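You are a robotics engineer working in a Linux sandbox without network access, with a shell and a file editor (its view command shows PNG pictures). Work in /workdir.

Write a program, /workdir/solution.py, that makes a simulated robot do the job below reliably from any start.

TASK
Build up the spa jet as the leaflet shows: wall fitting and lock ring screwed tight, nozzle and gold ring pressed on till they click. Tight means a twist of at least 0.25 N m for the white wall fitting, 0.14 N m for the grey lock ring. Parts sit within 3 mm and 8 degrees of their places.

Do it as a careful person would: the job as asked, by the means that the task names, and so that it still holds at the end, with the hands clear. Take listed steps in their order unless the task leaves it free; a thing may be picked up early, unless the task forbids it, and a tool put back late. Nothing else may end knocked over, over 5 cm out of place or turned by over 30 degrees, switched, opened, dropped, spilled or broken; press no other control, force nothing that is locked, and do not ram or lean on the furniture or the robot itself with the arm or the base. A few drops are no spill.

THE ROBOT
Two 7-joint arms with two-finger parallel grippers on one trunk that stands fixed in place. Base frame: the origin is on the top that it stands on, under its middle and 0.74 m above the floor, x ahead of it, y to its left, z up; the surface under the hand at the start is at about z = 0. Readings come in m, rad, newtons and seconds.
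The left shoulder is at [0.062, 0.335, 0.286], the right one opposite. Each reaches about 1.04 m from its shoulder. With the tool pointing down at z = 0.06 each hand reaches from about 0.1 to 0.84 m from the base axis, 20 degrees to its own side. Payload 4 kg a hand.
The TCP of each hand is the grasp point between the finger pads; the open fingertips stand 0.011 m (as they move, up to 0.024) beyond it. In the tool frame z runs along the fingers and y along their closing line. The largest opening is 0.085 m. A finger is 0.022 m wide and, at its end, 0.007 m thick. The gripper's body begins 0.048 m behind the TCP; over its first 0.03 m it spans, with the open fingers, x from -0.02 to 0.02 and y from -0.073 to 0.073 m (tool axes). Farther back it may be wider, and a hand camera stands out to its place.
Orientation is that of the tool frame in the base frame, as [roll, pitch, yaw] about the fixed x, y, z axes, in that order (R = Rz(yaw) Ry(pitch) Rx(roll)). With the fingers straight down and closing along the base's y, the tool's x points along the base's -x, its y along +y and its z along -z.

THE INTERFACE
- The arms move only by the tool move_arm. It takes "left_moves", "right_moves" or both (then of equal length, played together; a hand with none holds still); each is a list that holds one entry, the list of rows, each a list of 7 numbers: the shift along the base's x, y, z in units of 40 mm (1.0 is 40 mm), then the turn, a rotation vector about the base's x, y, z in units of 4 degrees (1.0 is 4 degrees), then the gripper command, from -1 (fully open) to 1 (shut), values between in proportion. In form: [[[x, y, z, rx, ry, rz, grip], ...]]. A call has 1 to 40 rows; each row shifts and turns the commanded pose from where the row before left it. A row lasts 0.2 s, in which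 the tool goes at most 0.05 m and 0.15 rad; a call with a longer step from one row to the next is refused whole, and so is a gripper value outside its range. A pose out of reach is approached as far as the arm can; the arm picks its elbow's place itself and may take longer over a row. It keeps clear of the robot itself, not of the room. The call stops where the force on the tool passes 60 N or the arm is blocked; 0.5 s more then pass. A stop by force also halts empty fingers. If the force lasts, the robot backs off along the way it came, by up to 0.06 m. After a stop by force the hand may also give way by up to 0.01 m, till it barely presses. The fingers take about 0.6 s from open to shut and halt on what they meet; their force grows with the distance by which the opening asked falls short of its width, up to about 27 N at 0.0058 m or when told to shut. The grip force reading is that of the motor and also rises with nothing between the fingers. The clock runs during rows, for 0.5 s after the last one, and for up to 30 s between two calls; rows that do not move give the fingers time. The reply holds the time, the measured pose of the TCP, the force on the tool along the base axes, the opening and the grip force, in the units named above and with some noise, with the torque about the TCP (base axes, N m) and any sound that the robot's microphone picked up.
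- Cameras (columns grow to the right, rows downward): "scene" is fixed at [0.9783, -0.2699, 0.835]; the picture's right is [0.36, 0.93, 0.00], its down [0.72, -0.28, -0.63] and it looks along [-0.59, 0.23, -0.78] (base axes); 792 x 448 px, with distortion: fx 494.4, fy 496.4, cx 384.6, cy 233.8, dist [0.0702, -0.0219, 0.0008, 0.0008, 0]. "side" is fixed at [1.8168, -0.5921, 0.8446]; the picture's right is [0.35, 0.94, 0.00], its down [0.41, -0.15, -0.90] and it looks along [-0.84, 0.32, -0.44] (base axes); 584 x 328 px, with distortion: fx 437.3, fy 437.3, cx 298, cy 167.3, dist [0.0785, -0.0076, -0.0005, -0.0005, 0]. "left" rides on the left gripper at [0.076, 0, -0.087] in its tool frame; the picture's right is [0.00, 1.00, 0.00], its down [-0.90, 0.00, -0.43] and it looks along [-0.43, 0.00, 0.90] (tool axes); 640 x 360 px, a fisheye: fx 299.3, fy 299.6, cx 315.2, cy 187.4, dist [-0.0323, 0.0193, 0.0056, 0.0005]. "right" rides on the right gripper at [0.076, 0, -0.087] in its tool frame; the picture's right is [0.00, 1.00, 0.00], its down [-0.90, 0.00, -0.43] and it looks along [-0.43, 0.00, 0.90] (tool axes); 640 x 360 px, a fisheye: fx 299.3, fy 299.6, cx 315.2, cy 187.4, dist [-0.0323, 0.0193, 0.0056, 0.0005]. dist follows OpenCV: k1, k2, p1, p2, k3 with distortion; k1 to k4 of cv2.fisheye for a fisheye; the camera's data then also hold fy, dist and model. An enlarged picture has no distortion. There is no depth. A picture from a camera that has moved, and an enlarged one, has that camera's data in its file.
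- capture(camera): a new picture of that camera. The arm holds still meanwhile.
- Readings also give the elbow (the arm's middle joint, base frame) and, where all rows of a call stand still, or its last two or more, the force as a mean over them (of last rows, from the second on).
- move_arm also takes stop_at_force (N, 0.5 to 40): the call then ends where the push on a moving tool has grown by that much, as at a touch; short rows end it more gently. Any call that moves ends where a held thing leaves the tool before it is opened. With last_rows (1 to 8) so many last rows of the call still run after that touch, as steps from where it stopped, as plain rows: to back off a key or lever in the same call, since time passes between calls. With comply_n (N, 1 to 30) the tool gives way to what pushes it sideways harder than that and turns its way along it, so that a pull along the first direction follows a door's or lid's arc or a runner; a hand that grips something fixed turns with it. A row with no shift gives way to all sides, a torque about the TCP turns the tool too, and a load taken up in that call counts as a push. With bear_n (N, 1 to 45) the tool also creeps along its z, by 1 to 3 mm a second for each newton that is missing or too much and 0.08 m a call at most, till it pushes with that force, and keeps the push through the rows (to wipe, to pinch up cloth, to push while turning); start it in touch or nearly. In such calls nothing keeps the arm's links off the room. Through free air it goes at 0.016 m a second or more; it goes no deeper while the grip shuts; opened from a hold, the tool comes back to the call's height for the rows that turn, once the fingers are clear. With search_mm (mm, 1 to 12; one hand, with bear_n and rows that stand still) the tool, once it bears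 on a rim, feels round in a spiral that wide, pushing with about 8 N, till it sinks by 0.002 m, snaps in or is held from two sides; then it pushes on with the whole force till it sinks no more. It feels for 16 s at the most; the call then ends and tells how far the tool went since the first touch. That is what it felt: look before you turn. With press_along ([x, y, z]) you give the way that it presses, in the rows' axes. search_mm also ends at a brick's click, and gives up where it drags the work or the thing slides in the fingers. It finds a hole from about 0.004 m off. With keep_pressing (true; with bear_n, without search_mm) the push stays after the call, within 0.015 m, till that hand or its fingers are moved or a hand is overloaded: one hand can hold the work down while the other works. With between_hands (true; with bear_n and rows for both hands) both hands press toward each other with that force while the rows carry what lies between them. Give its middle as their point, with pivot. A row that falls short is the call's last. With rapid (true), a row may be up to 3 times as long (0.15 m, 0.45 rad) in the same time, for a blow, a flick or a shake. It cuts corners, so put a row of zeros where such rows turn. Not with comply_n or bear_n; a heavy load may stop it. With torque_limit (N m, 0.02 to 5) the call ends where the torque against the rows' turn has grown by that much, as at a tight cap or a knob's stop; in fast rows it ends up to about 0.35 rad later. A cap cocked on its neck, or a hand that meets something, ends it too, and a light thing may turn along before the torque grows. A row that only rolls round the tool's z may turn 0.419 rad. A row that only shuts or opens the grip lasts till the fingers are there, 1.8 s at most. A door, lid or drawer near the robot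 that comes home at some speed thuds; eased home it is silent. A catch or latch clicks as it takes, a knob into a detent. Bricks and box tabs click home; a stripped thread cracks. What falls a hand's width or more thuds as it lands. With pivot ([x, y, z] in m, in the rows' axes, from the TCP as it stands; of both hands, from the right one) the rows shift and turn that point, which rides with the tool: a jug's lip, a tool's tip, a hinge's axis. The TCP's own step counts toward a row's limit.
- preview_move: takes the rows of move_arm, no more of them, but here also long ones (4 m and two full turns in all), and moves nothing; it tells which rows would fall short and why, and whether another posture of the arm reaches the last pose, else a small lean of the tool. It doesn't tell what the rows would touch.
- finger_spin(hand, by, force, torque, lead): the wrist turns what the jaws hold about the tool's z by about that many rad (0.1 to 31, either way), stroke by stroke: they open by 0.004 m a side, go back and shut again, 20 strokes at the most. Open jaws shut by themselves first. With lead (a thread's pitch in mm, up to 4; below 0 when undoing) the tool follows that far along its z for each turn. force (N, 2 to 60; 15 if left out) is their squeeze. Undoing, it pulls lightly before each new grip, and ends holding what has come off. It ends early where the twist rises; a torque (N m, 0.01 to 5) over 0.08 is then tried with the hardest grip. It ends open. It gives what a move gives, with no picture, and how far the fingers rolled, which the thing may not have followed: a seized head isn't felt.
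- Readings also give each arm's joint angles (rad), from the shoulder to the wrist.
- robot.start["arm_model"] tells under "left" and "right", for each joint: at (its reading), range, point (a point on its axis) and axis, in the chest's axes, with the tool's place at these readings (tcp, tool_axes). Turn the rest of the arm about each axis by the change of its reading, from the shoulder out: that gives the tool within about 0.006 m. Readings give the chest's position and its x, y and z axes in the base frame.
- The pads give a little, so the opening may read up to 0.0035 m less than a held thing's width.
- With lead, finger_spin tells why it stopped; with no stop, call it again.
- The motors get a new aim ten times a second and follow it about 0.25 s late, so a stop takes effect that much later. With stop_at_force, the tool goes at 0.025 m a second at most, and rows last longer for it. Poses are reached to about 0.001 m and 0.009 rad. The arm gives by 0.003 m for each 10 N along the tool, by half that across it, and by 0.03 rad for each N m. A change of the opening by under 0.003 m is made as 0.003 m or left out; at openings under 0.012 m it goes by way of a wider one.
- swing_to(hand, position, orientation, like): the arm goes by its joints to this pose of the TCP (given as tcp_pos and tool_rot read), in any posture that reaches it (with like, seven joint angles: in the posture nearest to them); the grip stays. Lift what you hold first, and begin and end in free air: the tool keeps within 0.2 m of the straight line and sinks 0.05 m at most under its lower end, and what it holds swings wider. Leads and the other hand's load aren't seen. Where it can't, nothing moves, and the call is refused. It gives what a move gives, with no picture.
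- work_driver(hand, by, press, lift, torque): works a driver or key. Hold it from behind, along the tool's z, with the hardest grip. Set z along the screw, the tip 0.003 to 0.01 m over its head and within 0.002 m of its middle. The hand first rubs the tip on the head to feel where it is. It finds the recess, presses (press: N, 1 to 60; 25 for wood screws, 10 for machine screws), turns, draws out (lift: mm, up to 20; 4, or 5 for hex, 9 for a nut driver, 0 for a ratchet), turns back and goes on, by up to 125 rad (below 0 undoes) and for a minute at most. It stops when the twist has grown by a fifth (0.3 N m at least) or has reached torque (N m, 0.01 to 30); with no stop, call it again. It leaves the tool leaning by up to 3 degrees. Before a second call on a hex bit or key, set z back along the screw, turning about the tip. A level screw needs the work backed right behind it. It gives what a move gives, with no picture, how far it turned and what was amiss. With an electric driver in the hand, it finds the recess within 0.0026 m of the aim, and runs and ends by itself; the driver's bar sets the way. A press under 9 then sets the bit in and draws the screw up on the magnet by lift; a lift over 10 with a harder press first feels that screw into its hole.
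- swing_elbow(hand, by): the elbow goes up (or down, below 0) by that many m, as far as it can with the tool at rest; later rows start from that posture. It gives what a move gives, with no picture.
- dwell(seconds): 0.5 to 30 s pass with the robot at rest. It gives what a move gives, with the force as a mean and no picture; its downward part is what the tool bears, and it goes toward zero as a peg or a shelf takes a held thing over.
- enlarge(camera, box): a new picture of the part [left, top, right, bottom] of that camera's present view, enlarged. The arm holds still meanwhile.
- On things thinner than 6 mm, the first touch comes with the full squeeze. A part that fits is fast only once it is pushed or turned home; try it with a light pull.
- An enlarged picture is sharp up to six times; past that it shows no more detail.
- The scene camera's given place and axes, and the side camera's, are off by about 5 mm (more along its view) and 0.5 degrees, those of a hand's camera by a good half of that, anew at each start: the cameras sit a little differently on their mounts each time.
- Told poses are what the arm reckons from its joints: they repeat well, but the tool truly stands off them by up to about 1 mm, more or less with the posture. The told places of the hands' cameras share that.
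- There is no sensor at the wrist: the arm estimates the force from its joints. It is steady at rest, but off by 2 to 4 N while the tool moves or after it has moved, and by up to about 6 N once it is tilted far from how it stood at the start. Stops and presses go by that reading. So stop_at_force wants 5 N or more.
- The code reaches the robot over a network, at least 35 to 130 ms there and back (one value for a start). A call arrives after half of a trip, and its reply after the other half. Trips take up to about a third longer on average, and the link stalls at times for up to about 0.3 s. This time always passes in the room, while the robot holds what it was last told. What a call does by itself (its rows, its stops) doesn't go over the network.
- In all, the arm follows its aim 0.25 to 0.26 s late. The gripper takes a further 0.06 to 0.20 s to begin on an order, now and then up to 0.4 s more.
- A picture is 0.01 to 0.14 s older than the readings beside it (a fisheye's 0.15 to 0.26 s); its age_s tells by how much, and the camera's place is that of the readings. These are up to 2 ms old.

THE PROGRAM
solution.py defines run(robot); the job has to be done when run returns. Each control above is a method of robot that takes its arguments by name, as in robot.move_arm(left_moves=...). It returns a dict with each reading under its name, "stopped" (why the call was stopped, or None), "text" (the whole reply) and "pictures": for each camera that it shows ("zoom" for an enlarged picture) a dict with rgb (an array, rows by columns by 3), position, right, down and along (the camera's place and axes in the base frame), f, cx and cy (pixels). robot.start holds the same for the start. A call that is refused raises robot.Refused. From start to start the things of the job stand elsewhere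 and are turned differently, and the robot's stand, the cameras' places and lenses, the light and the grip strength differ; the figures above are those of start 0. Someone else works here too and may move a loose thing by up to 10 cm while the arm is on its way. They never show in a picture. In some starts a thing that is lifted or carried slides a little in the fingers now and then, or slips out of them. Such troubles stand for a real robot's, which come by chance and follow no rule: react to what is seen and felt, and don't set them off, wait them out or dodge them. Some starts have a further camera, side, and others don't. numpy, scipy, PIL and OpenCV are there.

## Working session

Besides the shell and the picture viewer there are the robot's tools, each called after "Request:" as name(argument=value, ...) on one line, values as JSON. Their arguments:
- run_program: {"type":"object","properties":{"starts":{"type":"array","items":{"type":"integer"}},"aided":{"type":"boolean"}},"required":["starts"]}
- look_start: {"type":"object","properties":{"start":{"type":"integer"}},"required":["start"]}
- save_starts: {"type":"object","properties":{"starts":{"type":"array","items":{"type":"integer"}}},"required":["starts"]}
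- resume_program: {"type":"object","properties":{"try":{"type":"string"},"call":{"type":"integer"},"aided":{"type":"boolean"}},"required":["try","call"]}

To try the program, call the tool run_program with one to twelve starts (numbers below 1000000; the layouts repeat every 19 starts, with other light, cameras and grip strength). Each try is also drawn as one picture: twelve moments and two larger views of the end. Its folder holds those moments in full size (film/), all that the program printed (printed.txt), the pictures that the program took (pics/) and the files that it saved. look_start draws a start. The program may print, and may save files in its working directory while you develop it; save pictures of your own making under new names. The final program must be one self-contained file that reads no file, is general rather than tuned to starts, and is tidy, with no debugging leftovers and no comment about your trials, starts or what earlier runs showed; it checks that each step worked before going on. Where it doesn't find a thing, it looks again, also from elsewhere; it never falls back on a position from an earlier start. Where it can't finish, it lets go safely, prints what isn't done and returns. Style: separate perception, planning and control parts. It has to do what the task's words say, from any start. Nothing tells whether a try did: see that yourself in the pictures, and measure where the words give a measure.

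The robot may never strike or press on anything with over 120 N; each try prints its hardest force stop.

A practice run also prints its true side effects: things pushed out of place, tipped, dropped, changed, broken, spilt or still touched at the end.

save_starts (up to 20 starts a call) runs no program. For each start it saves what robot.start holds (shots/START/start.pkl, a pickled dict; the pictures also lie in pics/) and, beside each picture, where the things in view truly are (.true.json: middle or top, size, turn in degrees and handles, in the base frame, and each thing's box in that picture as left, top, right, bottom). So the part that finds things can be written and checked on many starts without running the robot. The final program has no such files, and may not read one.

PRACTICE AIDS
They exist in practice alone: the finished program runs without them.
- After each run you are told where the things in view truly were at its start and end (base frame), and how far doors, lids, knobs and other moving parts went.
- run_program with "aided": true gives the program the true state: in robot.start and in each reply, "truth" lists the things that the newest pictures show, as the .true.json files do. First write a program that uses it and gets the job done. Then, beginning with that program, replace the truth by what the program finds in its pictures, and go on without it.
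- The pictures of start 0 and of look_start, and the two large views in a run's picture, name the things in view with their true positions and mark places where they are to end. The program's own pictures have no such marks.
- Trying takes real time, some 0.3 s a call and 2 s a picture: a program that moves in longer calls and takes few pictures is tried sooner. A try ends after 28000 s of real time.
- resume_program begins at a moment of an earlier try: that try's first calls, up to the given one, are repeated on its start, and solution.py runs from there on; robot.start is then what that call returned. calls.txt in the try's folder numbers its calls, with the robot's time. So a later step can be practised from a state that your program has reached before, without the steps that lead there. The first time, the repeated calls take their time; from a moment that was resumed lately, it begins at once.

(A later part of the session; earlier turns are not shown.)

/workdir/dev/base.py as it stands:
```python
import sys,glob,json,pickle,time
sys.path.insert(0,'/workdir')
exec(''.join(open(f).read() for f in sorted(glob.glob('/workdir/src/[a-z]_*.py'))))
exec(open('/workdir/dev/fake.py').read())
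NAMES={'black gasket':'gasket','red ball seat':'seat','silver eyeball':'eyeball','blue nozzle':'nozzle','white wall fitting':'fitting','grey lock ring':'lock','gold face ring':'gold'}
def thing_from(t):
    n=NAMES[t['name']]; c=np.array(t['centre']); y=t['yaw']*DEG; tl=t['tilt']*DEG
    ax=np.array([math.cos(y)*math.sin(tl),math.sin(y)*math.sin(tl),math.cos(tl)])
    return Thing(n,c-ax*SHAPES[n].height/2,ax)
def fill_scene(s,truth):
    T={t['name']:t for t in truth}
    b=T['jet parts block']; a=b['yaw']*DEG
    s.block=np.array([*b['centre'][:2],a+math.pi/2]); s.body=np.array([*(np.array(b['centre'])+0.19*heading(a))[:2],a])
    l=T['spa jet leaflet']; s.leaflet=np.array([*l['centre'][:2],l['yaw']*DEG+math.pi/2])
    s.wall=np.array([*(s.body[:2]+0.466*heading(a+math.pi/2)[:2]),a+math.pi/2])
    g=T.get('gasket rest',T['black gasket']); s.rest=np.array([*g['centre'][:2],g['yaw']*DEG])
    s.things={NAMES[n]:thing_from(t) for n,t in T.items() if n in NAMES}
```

```bash
cd /workdir && cat src/e_control.py
```

```text
# ======================================================================================
# Control
# ======================================================================================

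PARKING = ((0.42, 0.3, 0.78, 65), (0.52, 0.3, 0.72, 65), (0.42, 0.36, 0.7, 50), (0.55, 0.36, 0.68, 80))


class Arm:
    """Moves one arm through tool poses, takes its camera's pictures and keeps its newest readings."""

    def __init__(self, robot, hand, readings):
        self.robot, self.hand, self.readings = robot, hand, readings
        self.grip, self.mount, self.parked = -1.0, np.zeros(6), False
        self.held = self.held_quality = self.dropped = self.body_axis = None
        self.sounds = ""

    def read(self, name):
        return np.array(self.readings[f"{self.hand}_{name}"])

    @property
    def position(self):
        return self.read("tcp_pos")

    @property
    def axes(self):
        return Rotation.from_euler("xyz", self.read("tool_rot")).as_matrix()

    @property
    def pose(self):
        axes = self.axes
        yaw = math.atan2(-axes[0, 1], axes[1, 1])
        return np.array([*self.position, yaw, math.atan2(axes[:, 2] @ heading(yaw), -axes[2, 2])])

    @property
    def posture(self):
        return self.read("joint angles")

    @property
    def opening(self):
        return float(self.read("gripper_width"))

    @property
    def tip_height(self):
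        return self.position[2] + fingertip_reach(self.opening) * self.axes[2, 2]

    def call(self, control, **arguments):
        try:
            reply = getattr(self.robot, control)(**arguments)
        except self.robot.Refused as refusal:
            raise Trouble(f"{control} was refused: {refusal}") from None
        self.readings.update({key: value for key, value in reply.items() if key.startswith(HANDS)})
        self.sounds += f" {reply.get('heard', '')}"
        return reply

    def send(self, rows, **options):
        return self.call("move_arm", **{f"{self.hand}_moves": [np.array(rows, float).tolist()]}, **options)

    def still_rows(self, count):
        return count * [[0, 0, 0, 0, 0, 0, self.grip]]

    def rows_through(self, poses, speed):
        """Rows that lead from where the tool is through the poses, turning the short way, at a speed in m/s."""
        rows, position, axes, last = [], self.position, self.axes, self.pose
        for pose in poses:
            leg = np.append(pose[:3] - last[:3], wrap(pose[3:] - last[3:]))
            count = math.ceil(max(np.linalg.norm(leg[:3]) / (0.2 * speed), math.hypot(*leg[3:]) / 0.135))
            if np.abs(leg).max() < 1e-4 and rows:
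                continue
            for share in np.linspace(0, 1, max(count, 1) + 1)[1:]:
                step = last + share * leg
                step_axes = tool_axes(*step[3:])
                rotation = Rotation.from_matrix(step_axes @ axes.T).as_rotvec()
                rows.append([*((step[:3] - position) / 0.04), *(rotation / (4 * DEG)), self.grip])
                position, axes = step[:3], step_axes
            last = pose
        return rows

    def move(self, *poses, speed=0.2, settle=1, **options):
        """Goes through the poses. Tells whether it ended on a touch that was asked for."""
        self.parked = False
        for _ in range(3):
            rows = self.rows_through(poses, speed) + self.still_rows(settle)
            for first in range(0, len(rows), 40):
                stopped = self.send(rows[first:first + 40], **options)["stopped"]
                self.check_hold()
                if stopped and "stop_at_force" in options:
                    return True
                if stopped:
                    raise Trouble(stopped)
            poses, miss = poses[-1:], np.linalg.norm(self.position - poses[-1][:3])
            if miss < 0.004 or "stop_at_force" in options:
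                return False
            if miss > 0.03:
                break
        raise Trouble(f"the {self.hand} arm fell short")

    def move_exactly(self, pose, tolerance=0.3 * MM):
        for _ in range(4):
            self.move(pose, speed=0.06)
            if np.linalg.norm((self.position - pose[:3]) * [1, 1, 0.5]) < tolerance:
                break

    def feel_down(self, distance, force=5):
        """Goes slowly down till it touches, by the distance at most. Tells whether it touched."""
        return self.move(shifted(self.pose, -distance * UP), speed=0.008, settle=0, stop_at_force=force)

    def rise_to(self, height, speed=0.08):
        """Goes straight up till the fingertips are at a height."""
        if height > self.tip_height:
            self.move(shifted(self.pose, (height - self.tip_height) * UP), speed=speed, settle=2)

    def set_opening(self, opening):
        self.grip = float(np.clip(1 - 2 * opening / FULL_OPENING, -1, 1))
        self.held = None
        self.send(self.still_rows(1))

    def check_hold(self):
        if self.held is not None and self.opening < 0.003:
            self.dropped, self.held = self.in_base(self.held), None
            raise Trouble(f"the {self.dropped.name} slipped out of the fingers")

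    def in_tool(self, thing):
        return thing.moved(self.axes.T, -self.axes.T @ self.position)

    def in_base(self, thing):
        return thing.moved(self.axes, self.position)

    @property
    def jaws(self):
        return Jaws(self.position, self.axes, self.opening)

    def enlarged(self, point, radius):
        """An enlarged picture of what lies within the radius of a point."""
        camera = dict(self.robot.start["pictures"][self.hand])
        right, down, along = (self.axes @ CAMERA_AXES).T
        camera.update(position=self.position + self.axes @ CAMERA_IN_TOOL, right=right, down=down, along=along)
        view = View(camera, self.mount)
        half = max(45.0, radius * view.pixels_per_metre(point))
        centre = np.clip(view.project(point), 30, view.size - 30)
        box = [*np.maximum(centre - half, 0), *np.minimum(centre + half, view.size)]
        return self.call("enlarge", camera=self.hand, box=[int(edge) for edge in box])["pictures"]["zoom"]

    def gauge(self, point, radius, others=()):
        return Gauge(View(self.enlarged(point, radius), self.mount), self.jaws, others)


class Bench:
    """Both arms at the table. One works at a time, and the other waits high up on its own side."""

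    def __init__(self, robot):
        readings = dict(robot.start)
        self.robot, self.scene = robot, Scene()
        self.planner = Planner(robot.start, self.scene)
        self.arms = [Arm(robot, hand, readings) for hand in HANDS]

    def other(self, arm):
        return self.arms[1 - self.arms.index(arm)]

    def balls_of(self, arm):
        return self.planner.robot_balls(arm.hand, arm.posture, arm.opening)

    def view(self, picture, arm=None):
        """A picture with its kinds of surface told apart."""
        robot = np.vstack([MAST_BALLS, *map(self.balls_of, self.arms)])
        return View(picture, arm.mount).classify(robot, arm.jaws) if arm else View(picture).classify(robot)

    def capture(self, arm=None):
        camera = arm.hand if arm else "scene"
        return self.view(self.robot.capture(camera=camera)["pictures"][camera], arm)

    def route(self, arm, goals, ignore=(), penalties=0.0, opening=None, alone=False):
        balls = hand_balls(arm.opening if opening is None else opening)
        if arm.held is not None:
            balls = np.vstack([balls, held_balls(arm.held)])
        other = self.other(arm)
        in_the_way = self.planner.chains[other.hand].column_balls() if alone else self.balls_of(other)
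        return self.planner.best_route(arm.hand, arm.posture, arm.pose, goals, balls, in_the_way, ignore, penalties)

    def follow(self, arm, route):
        """Goes as far as the goal's first pose, and gives all the goal's poses."""
        legs = zip(route.poses[:4], route.poses[1:5])
        poses = [pose for start, end in legs for pose in ([(start + end) / 2, end] if abs(end[3] - start[3]) > 3 else [end])]
        arm.move(*poses, speed=0.2 if arm.held is None else 0.15, settle=2)
        return route.poses[4:]

    def park(self, arm):
        """Takes an arm out of the way, and leaves it in a plain posture."""
        if arm.parked:
            return
        side = 1 if arm.hand == "left" else -1
        poses = np.array([[x, side * y, z, side * yaw * DEG, (lean if yaw < 90 else -lean) * DEG]
                          for x, y, z, lean in PARKING for yaw in (0, 25, -25, 130, 155, 180, 205)])
        route = self.route(arm, poses[:, None])
        if route is not None:
            self.follow(arm, route)
        unwound = (route is None or winding(arm.posture) > 0) and self.unwind(arm, poses)
        if route is None and not unwound:
            raise OutOfReach(f"the {arm.hand} arm can't get out of the way")
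        arm.parked = True

    def unwind(self, arm, poses):
        """Swings an arm into a plain posture at one of the poses. Tells whether it got there.

        The steps are short, so that the robot has no reason to pick a way of its own.
        """
        steps = self.planner.unwinding(arm.hand, arm.posture, poses, self.balls_of(self.other(arm)))
        if steps is None:
            return False
        for posture, position, axes in zip(steps, *self.planner.chains[arm.hand].forward(steps)[:2]):
            reply = arm.call("swing_to", hand=arm.hand, position=position.tolist(), like=posture.tolist(),
                             orientation=Rotation.from_matrix(axes).as_euler("xyz").tolist())
            if reply["stopped"] or np.abs(arm.posture - posture).max() > 0.5:
                raise Trouble(f"the {arm.hand} arm has not swung as planned")
        return True

    def go(self, arms, goals, opening=None, **options):
        """Takes the best placed of the arms to one of the goals. Gives that arm, the goal's poses and its number."""
        if len(arms) > 1:
            routes = {arm: self.route(arm, goals, opening=opening, alone=not self.other(arm).parked, **options) for arm in arms}
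            arms = sorted((arm for arm in arms if routes[arm]), key=lambda arm: routes[arm].cost + 0.3 * arm.parked)
        for arm in arms:
            self.park(self.other(arm))
            route = self.route(arm, goals, opening=opening, **options)
            if route is not None:
                if arm.held is None and opening is not None and abs(opening - arm.opening) > 0.002:
                    arm.set_opening(opening)
                return arm, self.follow(arm, route), route.choice
        raise OutOfReach("there is no safe route")
```

```bash
cd /workdir && sed -n 1,270p src/f_job.py
```

```text
# ======================================================================================
# The job
# ======================================================================================

GOOD_FIT, FAIR_FIT, POOR_FIT = 0.68, 0.6, 0.5


class Finder:
    """Finds the things on the table and measures where the loose parts lie."""

    def __init__(self, bench):
        self.bench, self.scene = bench, bench.scene
        self.surveys, self.leads = 0, {}

    def read_start_pictures(self):
        pictures = self.bench.robot.start["pictures"]
        views = [self.bench.view(pictures[arm.hand], arm) for arm in self.bench.arms] + [self.bench.view(pictures["scene"])]
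        self.find_surroundings(views)

    def find_surroundings(self, views):
        scene = self.scene
        scene.table = find_table(views)
        if scene.table is None:
            raise Trouble("the table is not to be seen")
        leaflet = find_leaflet(views, scene.table)
        if leaflet is not None:
            scene.leaflet, scene.wall = leaflet, wall_behind(leaflet, scene.table)

    def overview(self):
        """Pictures of the whole table from both hands; each time from other places."""
        views, variant = [], self.surveys % 3
        self.surveys += 1
        for arm in sorted(self.bench.arms, key=lambda arm: arm.parked):
            side = 1 if arm.hand == "left" else -1
            for ahead, lean in ((0.24, -20), (0.48, 5)):
                offsets = lattice([0, 0.04, -0.04], [0, -0.06, -0.14], [0, 0.3, -0.3])
                goals = [[pose_at([ahead + x + 0.07 * variant, side * (0.14 + y - 0.1 * (variant == 1)), 0.48],
                                  side * (yaw + 0.4 * variant), lean * DEG, CAMERA_IN_TOOL)] for x, y, yaw in offsets]
                try:
                    self.bench.go([arm], goals, FULL_OPENING, penalties=np.abs(offsets) @ [6, 5, 1])
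                    views.append(self.bench.capture(arm))
                except OutOfReach:
                    pass
        return views + [self.bench.capture()] * (variant > 0 or len(views) < 4)

    def survey(self):
        """Finds the fixtures and all the parts."""
        scene, views = self.scene, self.overview()
        self.find_surroundings(views)
        if scene.leaflet is not None:
            hide_leaflet(views, scene.leaflet)
        scene.body, scene.block = find_body(views, scene.table), find_block(views, scene.table)
        if scene.body is None:
            raise Trouble("the jet body is not to be seen")
        self.note_parts(views, PARTS)

    def note_parts(self, views, names):
        for name in names:
            self.scene.things.pop(name, None)
        for name in sorted(names, key=("seat", "nozzle", "gold", "gasket", "fitting", "lock", "eyeball").index):
            self.leads[name] = sight(views, self.scene, name, on_table(self.scene.table, 0.004))
            if self.leads[name]:
                note_sighting(views, self.scene, name, self.leads[name].pop(0))

    def calibrate(self, arm):
        """Learns the hand camera's mount, and where this arm has the body's axis, from all round the flange."""
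        side, sightings = (1 if arm.hand == "left" else -1), []
        for yaw, distance in ((20, 0.075), (110, 0.04), (200, 0.075), (280, 0.04)):
            flange = np.array([*self.scene.body[:2], FLANGE_HEIGHT])
            goals = [[pose_at(flange, side * (yaw + offset) * DEG, 0, [0, 0, distance])] for offset in (0, -20, 20, -40, 40)]
            try:
                self.bench.go([arm], goals, FULL_OPENING, penalties=np.array([0, 0.5, 0.5, 1, 1]))
            except OutOfReach:
                continue
            picture = arm.enlarged(flange, 0.046)
            guesses = [Thing("body", flange + (offset * MM - FLANGE_HEIGHT) * UP) for offset in range(-12, 13, 2)]
            body, quality = Gauge(View(picture), arm.jaws).measure(guesses, 0.018, lambda _: freedoms(shifts=(5, 5, 5)), 8)
            if quality > 0.65:
                sightings.append((picture, body.at(FLANGE_HEIGHT)))
        if len(sightings) < 2:
            raise Trouble(f"the {arm.hand} hand can't measure the jet body")
        arm.mount, axis = fit_mount(sightings)
        arm.body_axis, self.scene.body[:2] = np.append(axis, 0.0), axis

    def hover(self, place, distance, earlier_yaws):
        """Takes a hand over a place. It looks from a new side, and not across the body."""
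        leans, yaws = lattice(LEANS, YAWS[::2]).T
        goals = [[pose_at([*place[:2], 0.025], yaw, lean, [0, 0, distance])] for lean, yaw in zip(leans, yaws)]
        cameras = np.array([goal[0][:3] + tool_axes(*goal[0][3:]) @ CAMERA_IN_TOOL for goal in goals])
        sight_lines = np.linspace([[*place[:2], 0.015]] * len(goals), cameras, 12)
        blocked = self.scene.room_to_body(np.insert(sight_lines, 3, 0.015, axis=2)).min(0)
        penalties = 4 * np.abs(leans) + 100 * np.maximum(-blocked, 0) + sum(np.cos(yaws - yaw) for yaw in earlier_yaws)
        return self.bench.go(self.bench.arms, goals, FULL_OPENING, penalties=penalties)[0]

    def measure(self, arm, name, place):
        """Measures a part at a place that the hand is over. Gives the part or None."""
        point, radius = np.array([*place[:2], 0.015]), SHAPES[name].radius
        gauge = arm.gauge(point, radius + 0.03)
        levels = self.scene.levels_near(place, radius + 0.02)
        fits = [gauge.measure(resting_guesses(name, place, level), 0.014, resting_freedoms) for level in levels]
        thing, quality = max(fits, key=lambda fit: fit[1])
        if quality < 0.8:
            other = gauge.measure(askew_guesses(name, point, gauge.view.eye), 0.018, askew_freedoms, finalists=10)
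            if other[1] > quality + 0.12 and other[0].bottom > -0.003:
                thing, quality = other
        return thing if quality > GOOD_FIT else None

    def inspect(self, name, place):
        """Looks closely at a place, and follows the part if it shows nearby. Gives the part or None."""
        distance, yaws = 0.075, []
        for _ in range(5):
            arm = self.hover(place, distance, yaws)
            view = self.bench.capture(arm)
            follow_moved_parts(view, self.scene, name)
            seen = sight([view], self.scene, name, around(place, 0.13))
            seen = [spot for spot in seen if np.linalg.norm(spot[:2] - place[:2]) < 0.02] + seen
            shift = np.linalg.norm(seen[0][:2] - place[:2]) if seen else 0.0
            if seen:
                place = seen[0]
                note_sighting([view], self.scene, name, place)
            if distance > 0.1 and not seen:
                break
            if distance > 0.1 or shift > 0.025:
                distance = 0.075
                continue
            thing = self.measure(arm, name, place)
            if thing is not None or len(yaws) == 2:
                return thing
            distance, yaws = 0.075 if seen else 0.18, yaws + [arm.pose[3]]
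        return None

    def locate(self, name):
        """Measures where a loose part lies. If it isn't where it was, the table is searched again."""
        for search in range(4):
            if search:
                fitted = [thing.name for thing in self.scene.stack]
                self.note_parts(self.overview(), [part for part in PARTS if part not in fitted])
            known = [self.scene.things[name].middle] if name in self.scene.things else []
            for place in known + self.leads.pop(name, []):
                try:
                    thing = self.inspect(name, place)
                except OutOfReach:
                    continue
                if thing is not None:
                    self.scene.things[name] = thing
                    return thing
        raise Lost(f"the {name} is not to be found")


class Handler:
    """Picks up the parts, first bringing them upright and within easy reach if need be."""

    def __init__(self, bench, finder):
        self.bench, self.finder, self.scene = bench, finder, bench.scene

    def fetch(self, name):
        """Gives an arm that holds the part upright, from straight above."""
        for _ in range(5):
            arm, grasp = self.pick(self.finder.locate(name))
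            if grasp.next_tilt is None:
                return arm
            self.set_down(arm, grasp.next_tilt)
        raise Trouble(f"the {name} won't stand upright within reach")

    def reach_for(self, thing):
        """Takes a hand over a part, for the most useful grasp in reach. Gives the arm, its pose and the grasp."""
        ignore = [thing.name] + [name for name, (_, box) in self.scene.supports.items() if thing.bottom > box[2] - 0.003]
        for grasps in useful_grasps(thing), fetching_grasps(thing), endwise_grasps(thing):
            if grasps:
                with contextlib.suppress(OutOfReach):
                    arm, poses, choice = self.bench.go(
                        self.bench.arms, [approach(grasp, thing) for grasp in grasps], grasps[0].opening,
                        ignore=ignore, penalties=np.array([grasp.penalty for grasp in grasps]))
                    return arm, poses[0], grasps[choice]
        raise OutOfReach(f"the fingers can't get at the {thing.name}")

    def confirm(self, arm, thing):
        """Measures a part again just before it is gripped."""
        gauge = arm.gauge(thing.middle, thing.spread + 0.012)
        seen, quality = gauge.measure([thing], 0.005, resting_freedoms)
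        if quality < FAIR_FIT or np.linalg.norm(seen.middle - thing.middle) > 0.005:
            raise Trouble(f"the {thing.name} has been moved")
        return seen

    def pick(self, thing):
        """Lifts a part. Gives the arm and the grasp."""
        arm, above, grasp = self.reach_for(thing)
        seen = self.confirm(arm, thing)
        try:
            self.grip(arm, seen, shifted(grasp.pose, (seen.middle - thing.middle) * [1, 1, 0]), grasp.width)
        except Trouble:
            arm.set_opening(grasp.opening)
            arm.move(above, speed=0.06)
            raise
        del self.scene.things[thing.name]
        arm.move(shifted(arm.pose, 0.012 * UP), shifted(above, 0.004 * UP), speed=0.06)
        return arm, grasp

    def grip(self, arm, thing, pose, width):
        """Comes down round a part, closes the jaws and measures how it sits in them."""
        name = thing.name
        if arm.move(shifted(pose, 0.003 * UP), speed=0.025, settle=0, stop_at_force=8):
            raise Trouble(f"the fingers met something beside the {name}")
        if name == "gasket":
            arm.move_exactly(shifted(pose, 0.003 * UP), 0.6 * MM)
            if arm.feel_down(0.004):
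                arm.move(shifted(arm.pose, 0.3 * MM * UP))
        else:
            arm.move_exactly(pose, 0.5 * MM)
        thing = self.confirm(arm, thing)
        arm.set_opening(0.0)
        arm.send(arm.still_rows(1))
        if abs(arm.opening - width) > (0.006 if name == "nozzle" else 0.004):
            raise Trouble(f"the jaws did not close on the {name} as expected")
        if name != "gasket":
            held = arm.in_tool(thing)
            between_pads = held.middle if abs(held.axis[1]) > 0.7 else held.at(HOLDS[name][1])
            thing = thing.shifted(-between_pads[1] * arm.axes[:, 1])
        gauge = arm.gauge(thing.middle, thing.spread + 0.012)
        seen, quality = gauge.measure([thing], 0.002, lambda _: held_freedoms(name, arm.axes, 1.5, 0.3, 2))
        if quality < POOR_FIT:
            raise Trouble(f"the {name} does not sit well in the fingers")
        arm.held, arm.held_quality = arm.in_tool(seen), quality

    def measure_held(self, arm, gauge):
        """Measures again how a part sits in the fingers, as it may have slid or tipped in them."""
        thing, axes = arm.in_base(arm.held), arm.axes
        seen, quality = gauge.choose([thing], held_freedoms(thing.name, axes, 0.7, 0.3, 2))
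        pads = arm.position + 0.8 * fingertip_reach(arm.opening) * axes[:, 2]
        changes = lattice([0, -6, 6, -14, 14, -24, 24], [0, 2, 4, 6, 9, 12])
        guesses = [thing.turned(tip * DEG * axes[:, 1], pads).shifted(-drop * MM * UP) for tip, drop in changes]
        if quality < 0.9 * arm.held_quality:
            seen, quality = gauge.choose(guesses, held_freedoms(thing.name, axes, 0.7, 1.2, 4), np.abs(changes) @ [0.002, 0.01])
        if quality < 0.75 * arm.held_quality:
            other = gauge.measure(guesses, 0.006, lambda _: held_freedoms(thing.name, axes, 3, 2, 5), finalists=6)
            seen, quality = other if other[1] > quality + 0.05 else (seen, quality)
        if quality < POOR_FIT:
            return None
        arm.held, arm.held_quality = arm.in_tool(seen), quality
        return seen

    def set_down(self, arm, tilt):
        """Sets the held part down on a free spot, with the given tilt."""
        choices, penalties = set_down_choices(self.bench.planner, arm.held, tilt)
        goals = [[shifted(set_down_pose(arm.held, *choice, tilt), height * UP) for height in (0.03, 0.005)] for choice in choices]
        choice = choices[self.bench.go([arm], goals, penalties=penalties)[2]]
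        thing = arm.in_base(arm.held)
        if self.measure_held(arm, arm.gauge(thing.middle, thing.spread + 0.015)):
            pose = set_down_pose(arm.held, *choice, tilt)
            if room_above_table(hand_balls(arm.opening), pose[None])[0] > -0.003:
                arm.move(shifted(pose, 0.01 * UP), speed=0.06)
        self.let_go_below(arm)

    def let_go_below(self, arm):
        """Lowers the held part till it touches, opens the jaws and draws back."""
        arm.feel_down(arm.in_base(arm.held).bottom + 0.009)
        thing = self.scene.things[arm.held.name] = arm.in_base(arm.held)
        arm.set_opening(max(opening_for(thing.name), arm.opening + 0.01))
        clear = backed_off(arm.pose, 0.012)
        arm.move(clear, shifted(clear, (thing.top - thing.bottom + 0.005) * UP), speed=0.08)

    def free_hand(self, arm):
        """Puts down what a hand still holds after a failed step, and notes where a part has slipped out."""
        if arm.held is not None:
            with contextlib.suppress(Trouble):
                arm.move(arm.pose, settle=3)
                self.set_down(arm, arm.in_base(arm.held).resting_tilt)
        if arm.held is not None:
```

```bash
cd /workdir && sed -n 270,500p src/f_job.py; cat dev/hook.py; cat dev/rep.sh dev/ed.py
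```

```text
        if arm.held is not None:
            with contextlib.suppress(Trouble):
                self.let_go_below(arm)
        if arm.dropped is not None:
            thing, arm.dropped = arm.dropped, None
            if np.linalg.norm(thing.middle[:2] - self.scene.body[:2]) > 0.07:
                self.scene.things[thing.name] = resting(thing.name, thing.middle)


# For each part: the height of its foot when it is home, the height below which it has gone in,
# and the part on the body that shows best past it while it is held over the body.
SEATS = {"nozzle": (0.055, 0.0635, "body"), "gasket": (0.084, 0.0895, "body"), "fitting": (0.0737, 0.0855, "body"),
         "seat": (0.095, 0.104, "fitting"), "eyeball": (0.101, 0.1045, "seat"), "lock": (0.0972, 0.1072, "seat"),
         "gold": (0.1151, 0.123, "lock")}
TWISTS = {"fitting": 0.34, "lock": 0.2}
THREAD_PITCH = 3.0
# The parts that snap in, and the opening at which the fingertips stand on their tops.
SNAP_FITS = {"nozzle": 0.0, "gold": 0.036}
CENTRING_HEIGHTS = {"nozzle": 0.088, "gasket": 0.082, "eyeball": 0.1355}
TRIES = 8


class Builder:
    """Puts the parts on the body one after the other, and checks each."""

    def __init__(self, robot):
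        self.bench = Bench(robot)
        self.scene, self.finder = self.bench.scene, Finder(self.bench)
        self.handler = Handler(self.bench, self.finder)

    def stack_at(self, axis):
        return [thing.shifted(axis) for thing in self.scene.stack]

    def align(self, arm):
        """Measures the held part and the body in one picture, so that the arm's own errors cancel."""
        thing, stack = arm.in_base(arm.held), self.stack_at(arm.body_axis)
        gauge = arm.gauge((thing.middle + arm.body_axis + 0.09 * UP) / 2, 0.05)
        thing = self.handler.measure_held(arm, gauge)
        if thing is None or abs(upright_lean(arm.held)) > 15 * DEG:
            raise Trouble(f"the {arm.held.name} has slid too far in the fingers")
        mark = stack.pop([part.name for part in stack].index(SEATS[thing.name][2]))
        gauge.others = stack + [thing]
        shifts = np.vstack([np.zeros(3), lattice([-1, 1], [-1, 1], [-1.5, 1.5])])
        seen, quality = gauge.choose([mark.shifted(shift * MM) for shift in shifts], freedoms(shifts=(0.7, 0.7, 0.7)),
                                     0.03 * shifts.any(axis=1))
        if quality > FAIR_FIT:
            arm.body_axis = arm.body_axis + seen.foot - mark.foot

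    def insert(self, arm):
        """Brings the held part onto the body till it has gone in and touches. Gives the part as it then stands."""
        name, top = arm.held.name, self.scene.stack_top
        home, entered, _ = SEATS[name]

        def foot_at(height, yaw):
            return pose_at(arm.body_axis + height * UP, yaw, upright_lean(arm.held), arm.held.foot)

        def foot_height():
            return arm.in_base(arm.held).foot[2] - arm.body_axis[2]

        self.bench.go([arm], [[foot_at(top + gap, yaw) for gap in (0.018, 0.011)] for yaw in YAWS])
        yaw = arm.pose[3]
        for _ in range(3):
            self.align(arm)
            arm.move_exactly(foot_at(top + 0.004, yaw), 0.5 * MM)
            if top > entered + 0.01 and not arm.move(foot_at(entered + 0.006, yaw), speed=0.025, settle=0, stop_at_force=6):
                arm.move_exactly(foot_at(entered + 0.005, yaw))
            arm.feel_down(foot_height() - home + 0.002, 8 if name in SNAP_FITS else 6)
            if foot_height() < entered:
                return Thing(name, arm.body_axis + max(foot_height(), home) * UP)
            arm.move(foot_at(top + 0.018, yaw), speed=0.06, settle=2)
        raise Trouble(f"the {name} won't go in")

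    def centre(self, arm, thing):
        """Closes the jaws on a part that sits askew on the body, from two sides in turn. They stay closed."""
        name, clear = thing.name, max(self.scene.stack_top, thing.top) + 0.012
        thing = Thing(name, np.append(arm.body_axis[:2], thing.foot[2]))
        width = 2 * thing.shape.radius if name == "gasket" else HOLDS[name][0]
        tips = arm.body_axis + CENTRING_HEIGHTS[name] * UP if name in CENTRING_HEIGHTS else thing.at(HOLDS[name][2])
        opening, yaws = min(FULL_OPENING, width + 0.024), YAWS
        for _ in range(2):
            arm.set_opening(opening)
            arm.rise_to(clear)
            self.bench.go([arm], [[tips_at(arm.body_axis + clear * UP, yaw, opening)] for yaw in yaws])
            pose = tips_at(tips, arm.pose[3], width)
            if not arm.move(pose, speed=0.025, stop_at_force=6):
                arm.move_exactly(pose)
                arm.set_opening(width if name == "gasket" else 0.0)
            yaws = arm.pose[3] + np.array([-90, 90]) * DEG
        return thing

    def let_go(self, arm, thing):
        """Opens the jaws round a part on the body and rises clear of it."""
        if arm.tip_height < thing.top - 0.004:
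            arm.set_opening(max(arm.opening, HOLDS[thing.name][0]) + (0.004 if thing.name == "nozzle" else 0.012))
        arm.rise_to(max(self.scene.stack_top, thing.top) + 0.012)

    def has_clicked(self):
        return any(sound in arm.sounds for arm in self.bench.arms for sound in ("snap", "click"))

    def push(self, arm, forces):
        for force in forces:
            if not self.has_clicked():
                arm.feel_down(0.01 + force * ARM_GIVE, force)

    def press(self, arm, thing):
        """Presses a part home till it clicks: with the fingertips on its top, but the slim nozzle first in the jaws."""
        if thing.name == "nozzle":
            self.push(arm, (24, 32))
        if not self.has_clicked():
            self.let_go(arm, thing)
            opening = SNAP_FITS[thing.name]
            arm.set_opening(opening)
            arm.move_exactly(tips_at(thing.at(thing.shape.height + 0.003), arm.pose[3], opening), 0.5 * MM)
            self.push(arm, (32, 40))
            arm.rise_to(thing.top + 0.003)
        if not self.has_clicked():
            raise Trouble(f"the {thing.name} has not clicked")

    def screw(self, arm, thing, back_first):
        """Turns a part on its thread till it is tight. One that may have bound is first turned back."""
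        name, (width, _, tip_height) = thing.name, HOLDS[thing.name]
        arm.set_opening(width + 0.012)
        arm.move_exactly(tips_at(thing.at(tip_height), arm.pose[3], width))
        home = arm.position[2] + arm.body_axis[2] + SEATS[name][0] - thing.foot[2]
        if back_first:
            arm.call("finger_spin", hand=arm.hand, by=-8.0, force=30, lead=-THREAD_PITCH)
        for _ in range(5):
            by = np.clip((arm.position[2] - home + 0.004) / (THREAD_PITCH * MM) * 2 * math.pi, 1, 30)
            reply = arm.call("finger_spin", hand=arm.hand, by=float(by), force=15, torque=TWISTS[name], lead=THREAD_PITCH)
            if "rose to the torque" in (reply["stopped"] or ""):
                return
        raise Trouble(f"the {name} has not come tight")

    def look_on_body(self, name, arms):
        """Measures a part that is on the body. Gives the arm that looked, and the part or None."""
        home, top = SEATS[name][0], self.scene.stack_top
        crown = np.array([*self.scene.body[:2], max(top, home + SHAPES[name].height)])
        arm = self.bench.go(arms, [[pose_at(crown, yaw, 0, [0, 0, 0.055])] for yaw in YAWS], FULL_OPENING)[0]
        thing = Thing(name, arm.body_axis + home * UP)
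        gauge = arm.gauge(thing.middle, 0.045, [part for part in self.stack_at(arm.body_axis) if part.name != name])
        rises = np.arange(0, 13, 2)
        guesses = [thing.shifted(rise * MM * UP) for rise in rises]
        seen, quality = gauge.choose(guesses, freedoms(shifts=(0.4, 0.4, 1.5), turns=(2, 2, 0)), 0.005 * rises)
        if quality < 0.8:
            tips = [angle * DEG * heading(direction) for angle in (8, 18) for direction in YAWS[::3]]
            guesses += [guess.turned(tip, guess.middle) for guess in guesses[::2] for tip in tips]
            other = gauge.measure(guesses, 0.008, lambda _: freedoms(shifts=(2, 2, 2), turns=(5, 5, 0)), finalists=8)
            seen, quality = other if other[1] > max(quality + 0.1, 0.78) else (seen, quality)
        return arm, seen if quality > GOOD_FIT else None

    def is_home(self, arm, thing):
        miss = thing.middle - Thing(thing.name, arm.body_axis + SEATS[thing.name][0] * UP).middle
        return (math.hypot(*miss[:2]) < 0.0025 and -0.004 < miss[2] < 0.0028
                and thing.tilt < min(6 * DEG, 0.0015 / thing.shape.radius))

    def add(self, name):
        """One try at a part. It goes on from the body if an earlier try has left the part there."""
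        arm, left_there = (None, None) if name in self.scene.things else self.look_on_body(name, self.bench.arms)
        arm = arm if left_there else self.handler.fetch(name)
        thing = self.centre(arm, left_there) if left_there else self.insert(arm)
        try:
            if name in SNAP_FITS:
                self.press(arm, thing)
            if name in TWISTS:
                self.screw(arm, thing, back_first=left_there and not self.is_home(arm, left_there))
        finally:
            self.let_go(arm, thing)
        arm, thing = self.look_on_body(name, [arm])
        if thing is None or not self.is_home(arm, thing):
            raise Trouble(f"the {name} does not sit in its place")
        self.scene.stack.append(Thing(name, SEATS[name][0] * UP))

    def persist(self, step, *arguments):
        """Tries a step till it works, each time with empty hands and with arms that have their range."""
        trouble = None
        for _ in range(TRIES):
            try:
                for arm in self.bench.arms:
                    if winding(arm.posture) > 0 or isinstance(trouble, OutOfReach):
                        with contextlib.suppress(OutOfReach):
                            self.bench.park(arm)
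                return step(*arguments)
            except Lost:
                raise
            except Trouble as setback:
                trouble = setback
                print(f"Setback: {trouble}")
                for arm in self.bench.arms:
                    self.handler.free_hand(arm)
        raise trouble

    def straighten_eyeball(self):
        """The eyeball swivels in its seat, so the later parts may have tipped it."""
        arm, eyeball = self.look_on_body("eyeball", self.bench.arms)
        if eyeball is not None and eyeball.tilt > 5.5 * DEG:
            self.let_go(arm, self.centre(arm, eyeball))
            raise Trouble("the eyeball stood askew")

    def build(self):
        self.finder.read_start_pictures()
        self.persist(self.finder.survey)
        for arm in sorted(self.bench.arms, key=lambda arm: arm.parked):
            self.persist(self.finder.calibrate, arm)
        for name in PARTS:
            for arm in self.bench.arms:
                arm.sounds = ""
            self.persist(self.add, name)
        self.persist(self.straighten_eyeball)

    def finish(self):
        """Takes the hands clear and tells how far the job is done."""
        for arm in self.bench.arms:
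            try:
                self.bench.park(arm)
            except Trouble as trouble:
                print(trouble)
        missing = PARTS[len(self.scene.stack) - 1:]
        print("Not done: " + ", ".join(missing) if missing else "The spa jet is built up.")


def run(robot):
    builder = Builder(robot)
    try:
        builder.build()
    except Trouble as trouble:
        print(f"Giving up: {trouble}")
    builder.finish()


# ---- dev hook: logging only
import pickle,time,traceback,functools
_L=open('log.txt','w'); _S=dict(t=0,truth={},n=0,calls=0,depth=0); _PICS=[]
_N={'black gasket':'gasket','red ball seat':'seat','silver eyeball':'eyeball','blue nozzle':'nozzle','white wall fitting':'fitting','grey lock ring':'lock','gold face ring':'gold'}
def _log(*a): print(f"{_S['t']:6.1f} #{_S['calls']}",*a,file=_L,flush=True)
def _mm(v): return '['+' '.join(f'{x*1e3:.1f}' for x in v)+']'
def _th(t):
    if t is None: return 'None'
    T=_S['truth'].get(t.name); s=f"{t.name} foot{_mm(t.foot)} tilt{t.tilt/DEG:.1f}"
    return s+(f" err{_mm(t.middle-T['centre'])} ttilt{T['tilt']}" if T else '')
class _R:
    def __init__(s,r): s._r=r; s.start=r.start; s.Refused=r.Refused
    def __getattr__(s,k):
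        f=getattr(s._r,k)
        def g(**a):
            r=f(**a); _S['calls']+=1; _S['t']=r.get('time_s',_S['t'])
            if k in('capture','enlarge'): _S['truth']={_N.get(t['name']):t for t in r.get('truth',[])}
            ex={x:v for x,v in r.items() if not x.startswith(('left_','right_','chest')) and x not in('text','truth','pictures','time_s','stopped','arm_model','taken') and 'joints allow' not in x and not x.startswith('stopped') and k not in('capture','enlarge')}
            opt={x:round(v,2) for x,v in a.items() if x in('bear_n','search_mm','torque','by') or x=='stop_at_force' and v>10}
            if ex or opt or (r.get('stopped') and 'changed by as much' not in r['stopped']):
                h='left' if 'left_moves' in a or a.get('hand')=='left' else 'right'
                _log('    ',k,opt,'p',_mm(r[h+'_tcp_pos']),'F',r.get(h+'_contact_force'),'w',r[h+'_gripper_width'],('touch' if 'changed by as much' in (r.get('stopped') or '') else r.get('stopped') or '')[:140],ex)
            return r
        return g
def _wrap(cls,name,after=None,before=None):
    f=getattr(cls,name)
    @functools.wraps(f)
    def g(self,*a,**k):
        if before: _log(name,before(self,*a,**k))
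        try: r=f(self,*a,**k)
        except Trouble as e:
            if not hasattr(e,'seen'): e.seen=1; _log('  !!',name,type(e).__name__,e)
            raise
        if after: _log(' ',name,after(self,r,*a,**k))
        return r
    setattr(cls,name,g)
def _keep(g,r,tag):
    import os
    os.makedirs('g',exist_ok=True)
    if not hasattr(g,'_id'): _S['n']+=1; g._id=_S['n']; cv2.imwrite(f"g/{g._id}.jpg",g.view.rgb[...,::-1],[1,95])
    v=g.view; _PICS.append(dict(id=g._id,t=_S['t'],eye=v.eye,axes=v.axes,focal=v.focal,centre=v.centre,jaws=(g.jaws.tcp,g.jaws.axes,g.jaws.opening),others=[(o.name,o.foot,o.axis) for o in g.others],thing=(r[0].name,r[0].foot,r[0].axis),q=r[1],tag=tag)); return f"g{g._id}/{len(_PICS)-1}"
_in=[0]
_m0=Gauge.measure; _s0=Gauge.settle
def _measure(self,*a,**k):
    _in[0]+=1; r=_m0(self,*a,**k); _in[0]-=1; tag=_keep(self,r,'m')
    if r[0].name!='body' or r[1]<0.7: _log('   measure',tag,_th(r[0]),f'q{r[1]:.2f}')
    return r
def _settle(self,*a,**k):
    r=_s0(self,*a,**k)
    if not _in[0]:
        import sys; c=sys._getframe(1).f_code.co_name
        tag=_keep(self,r,'s')
        if c!='<genexpr>': _log('   settle',tag,_th(r[0]),f'q{r[1]:.2f}','moved',_mm(r[0].foot-a[0].foot))
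    return r
_c0=Gauge.choose
def _choose(self,*a,**k):
    _in[0]+=1; r=_c0(self,*a,**k); _in[0]-=1; tag=_keep(self,r,'c')
    _log(f'   choose{len(a[0])}',tag,_th(r[0]),f'q{r[1]:.2f}','moved',_mm(r[0].foot-a[0][0].foot))
    return r
Gauge.measure=_measure; Gauge.choose=_choose
_wrap(Finder,'survey',lambda s,r:f"body{np.round(s.scene.body,3)} "+' '.join(n+_mm(t.middle[:2]) for n,t in s.scene.things.items()))
_wrap(Finder,'overview',lambda s,r:len(r))
_wrap(Finder,'calibrate',lambda s,r,a:f"{a.hand} {_mm(a.mount)} {_mm(a.body_axis)}")
_wrap(Finder,'hover',lambda s,r,p,d,y:f"{r.hand} {_mm(p[:2])} {d} yaw{r.pose[3]/DEG:.0f} lean{r.pose[4]/DEG:.0f}")
_wrap(Finder,'locate'); _wrap(Bench,'park'); _wrap(Arm,'move'); _wrap(Handler,'confirm')
_wrap(Handler,'pick',lambda s,r,t:f"{r[0].hand} yaw{r[1].pose[3]/DEG:.0f} lean{r[1].pose[4]/DEG:.0f} w{r[0].opening*1e3:.1f} held{_mm(r[0].held.foot)} lean_up{upright_lean(r[0].held)/DEG:.1f}")
_wrap(Handler,'set_down',lambda s,r,a,t=0:f"{_mm(a.position)} yaw{a.pose[3]/DEG:.0f} lean{a.pose[4]/DEG:.0f}")
_wrap(Arm,'feel_down',lambda s,r,*a,**k:f"touch={r} "+(f"foot{_mm(s.in_base(s.held).foot)}" if s.held else f"tips{(s.position[2]-fingertip_reach(s.opening))*1e3:.1f}"))
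_wrap(Builder,'add',None,lambda s,n:'=========== '+n)
_wrap(Builder,'insert',lambda s,r,a:f"axis{_mm(a.body_axis)} q{np.round(a.posture,1)}")
_wrap(Bench,'unwind',lambda s,r,a,p:f"{a.hand} {r} {np.round(a.posture,1)}",lambda s,a,p:f"{a.hand} {np.round(a.posture,1)}")
_b0=Planner.best_route
def _best(self,*a):
    r=_b0(self,*a)
    if r is None and len(a[4])>len(hand_balls(0.05)): _S['n']+=1; pickle.dump((a,{k:v for k,v in vars(self.scene).items() if k not in('things','stack')},[(t.name,t.foot,t.axis,t.doubt) for t in self.scene.things.values()],[(t.name,t.foot) for t in self.scene.stack]),open(f"noroute{_S['n']}.pkl",'wb'))
    return r
Planner.best_route=_best
_wrap(Builder,'look_on_body',lambda s,r,*a,**k:f"{r[0].hand} {_th(r[1])}")
for _n in('centre','press','screw','align'): _wrap(Builder,_n)
_wrap(Handler,'grip'); _wrap(Arm,'check_hold')
_run=run
def run(robot):
    try: _run(_R(robot))
    except Exception: _log('CRASH',traceback.format_exc()[-700:]); print('CRASH')
    _log('END'); pickle.dump(_PICS,open('fits.pkl','wb'))
#!/bin/bash
# compact report of a run
for d in /workdir/runs/$1_start*; do echo "== $(basename $d) $(tail -1 $d/log.txt)"; grep -E '!!|CRASH|out of reach|stopped in|heard.: .(t|c)' $d/log.txt | cut -c1-${2:-150} | head -${3:-12}; done
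def edit(p,*pairs):
    s=open(p).read()
    for a,b in pairs:
        assert s.count(a)==1,(p,s.count(a),a)
        s=s.replace(a,b)
    open(p,'w').write(s)
def between(p,a,b,new):
    s=open(p).read(); i=s.index(a); j=s.index(b,i) if b else len(s); open(p,'w').write(s[:i]+new+s[j:])
A,B,C,D,E,F=['/workdir/src/'+n for n in ('a_base.py','b_models.py','c_perception.py','d_planning.py','e_control.py','f_job.py')]
```

```bash
cd /workdir && cat dev/e10.py dev/res.py && ls runs | tail -12 && cat runs/033*/printed.txt | head -40
```

```text
def run(robot):
    B=resumed(robot,5); b=B.bench; a=b.arms[0]; c=a.call
    def call(k,**kw):
        r=c(k,**kw)
        if k=='swing_to': print(r['time_s'],np.array(kw['like']),a.posture,a.position)
        return r
    a.call=call; print(a.posture); b.park(a); print(a.pose)

def resumed(robot,n):
    import pickle
    np.set_printoptions(precision=2,suppress=True,linewidth=200)
    g=dict(globals()); exec(open('/workdir/dev/fake.py').read(),g); exec(open('/workdir/dev/base.py').read().split("fake.py').read())")[1],g)
    st=g['load_start'](n)
    for k in ('arm_model','pictures','chest position','chest axes'): robot.start[k]=st[k]
    B=Builder(robot); B.scene.table=np.array([[0,-0.4],[1,0.45]]); g['fill_scene'](B.scene,st['truth'])
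    return B
def peek(arm,point,tag,name):
    reply={}
    c=arm.call
    def call(*a,**k):
        reply.update(c(*a,**k)); return reply
    arm.call=call; arm.enlarged(np.array(point),0.05); arm.call=c
    print(tag,[(np.round(np.array(t['centre'])*1e3),t['tilt']) for t in reply['truth'] if name in t['name']],np.round(arm.position*1e3,1),arm.opening,arm.read('contact_force'))
027_start5
028_start5
029_start11
029_start12
029_start13
029_start14
029_start15
029_start5
030_start13
031_start13
032_start5
033_start5
[ 1.33  0.4   0.79  2.32  2.62 -0.59 -1.18]
212.5 [ 1.05  0.29  0.5   2.02  2.19 -0.11 -1.11] [ 1.1   0.3   0.58  2.02  2.13 -0.14 -1.06] [0.53 0.   0.27]
214.7 [ 0.77  0.17  0.21  1.73  1.75  0.38 -1.03] [ 0.75  0.17  0.2   1.73  1.75  0.38 -1.03] [0.67 0.07 0.53]
216.9 [ 0.48  0.06 -0.08  1.44  1.32  0.86 -0.96] [ 0.52  0.05 -0.04  1.44  1.32  0.85 -0.96] [0.64 0.23 0.69]
219.1 [ 0.2  -0.05 -0.37  1.14  0.89  1.34 -0.89] [ 0.24 -0.06 -0.34  1.15  0.9   1.34 -0.9 ] [0.52 0.3  0.72]
[ 0.52  0.3   0.72 -2.71 -1.14]
```

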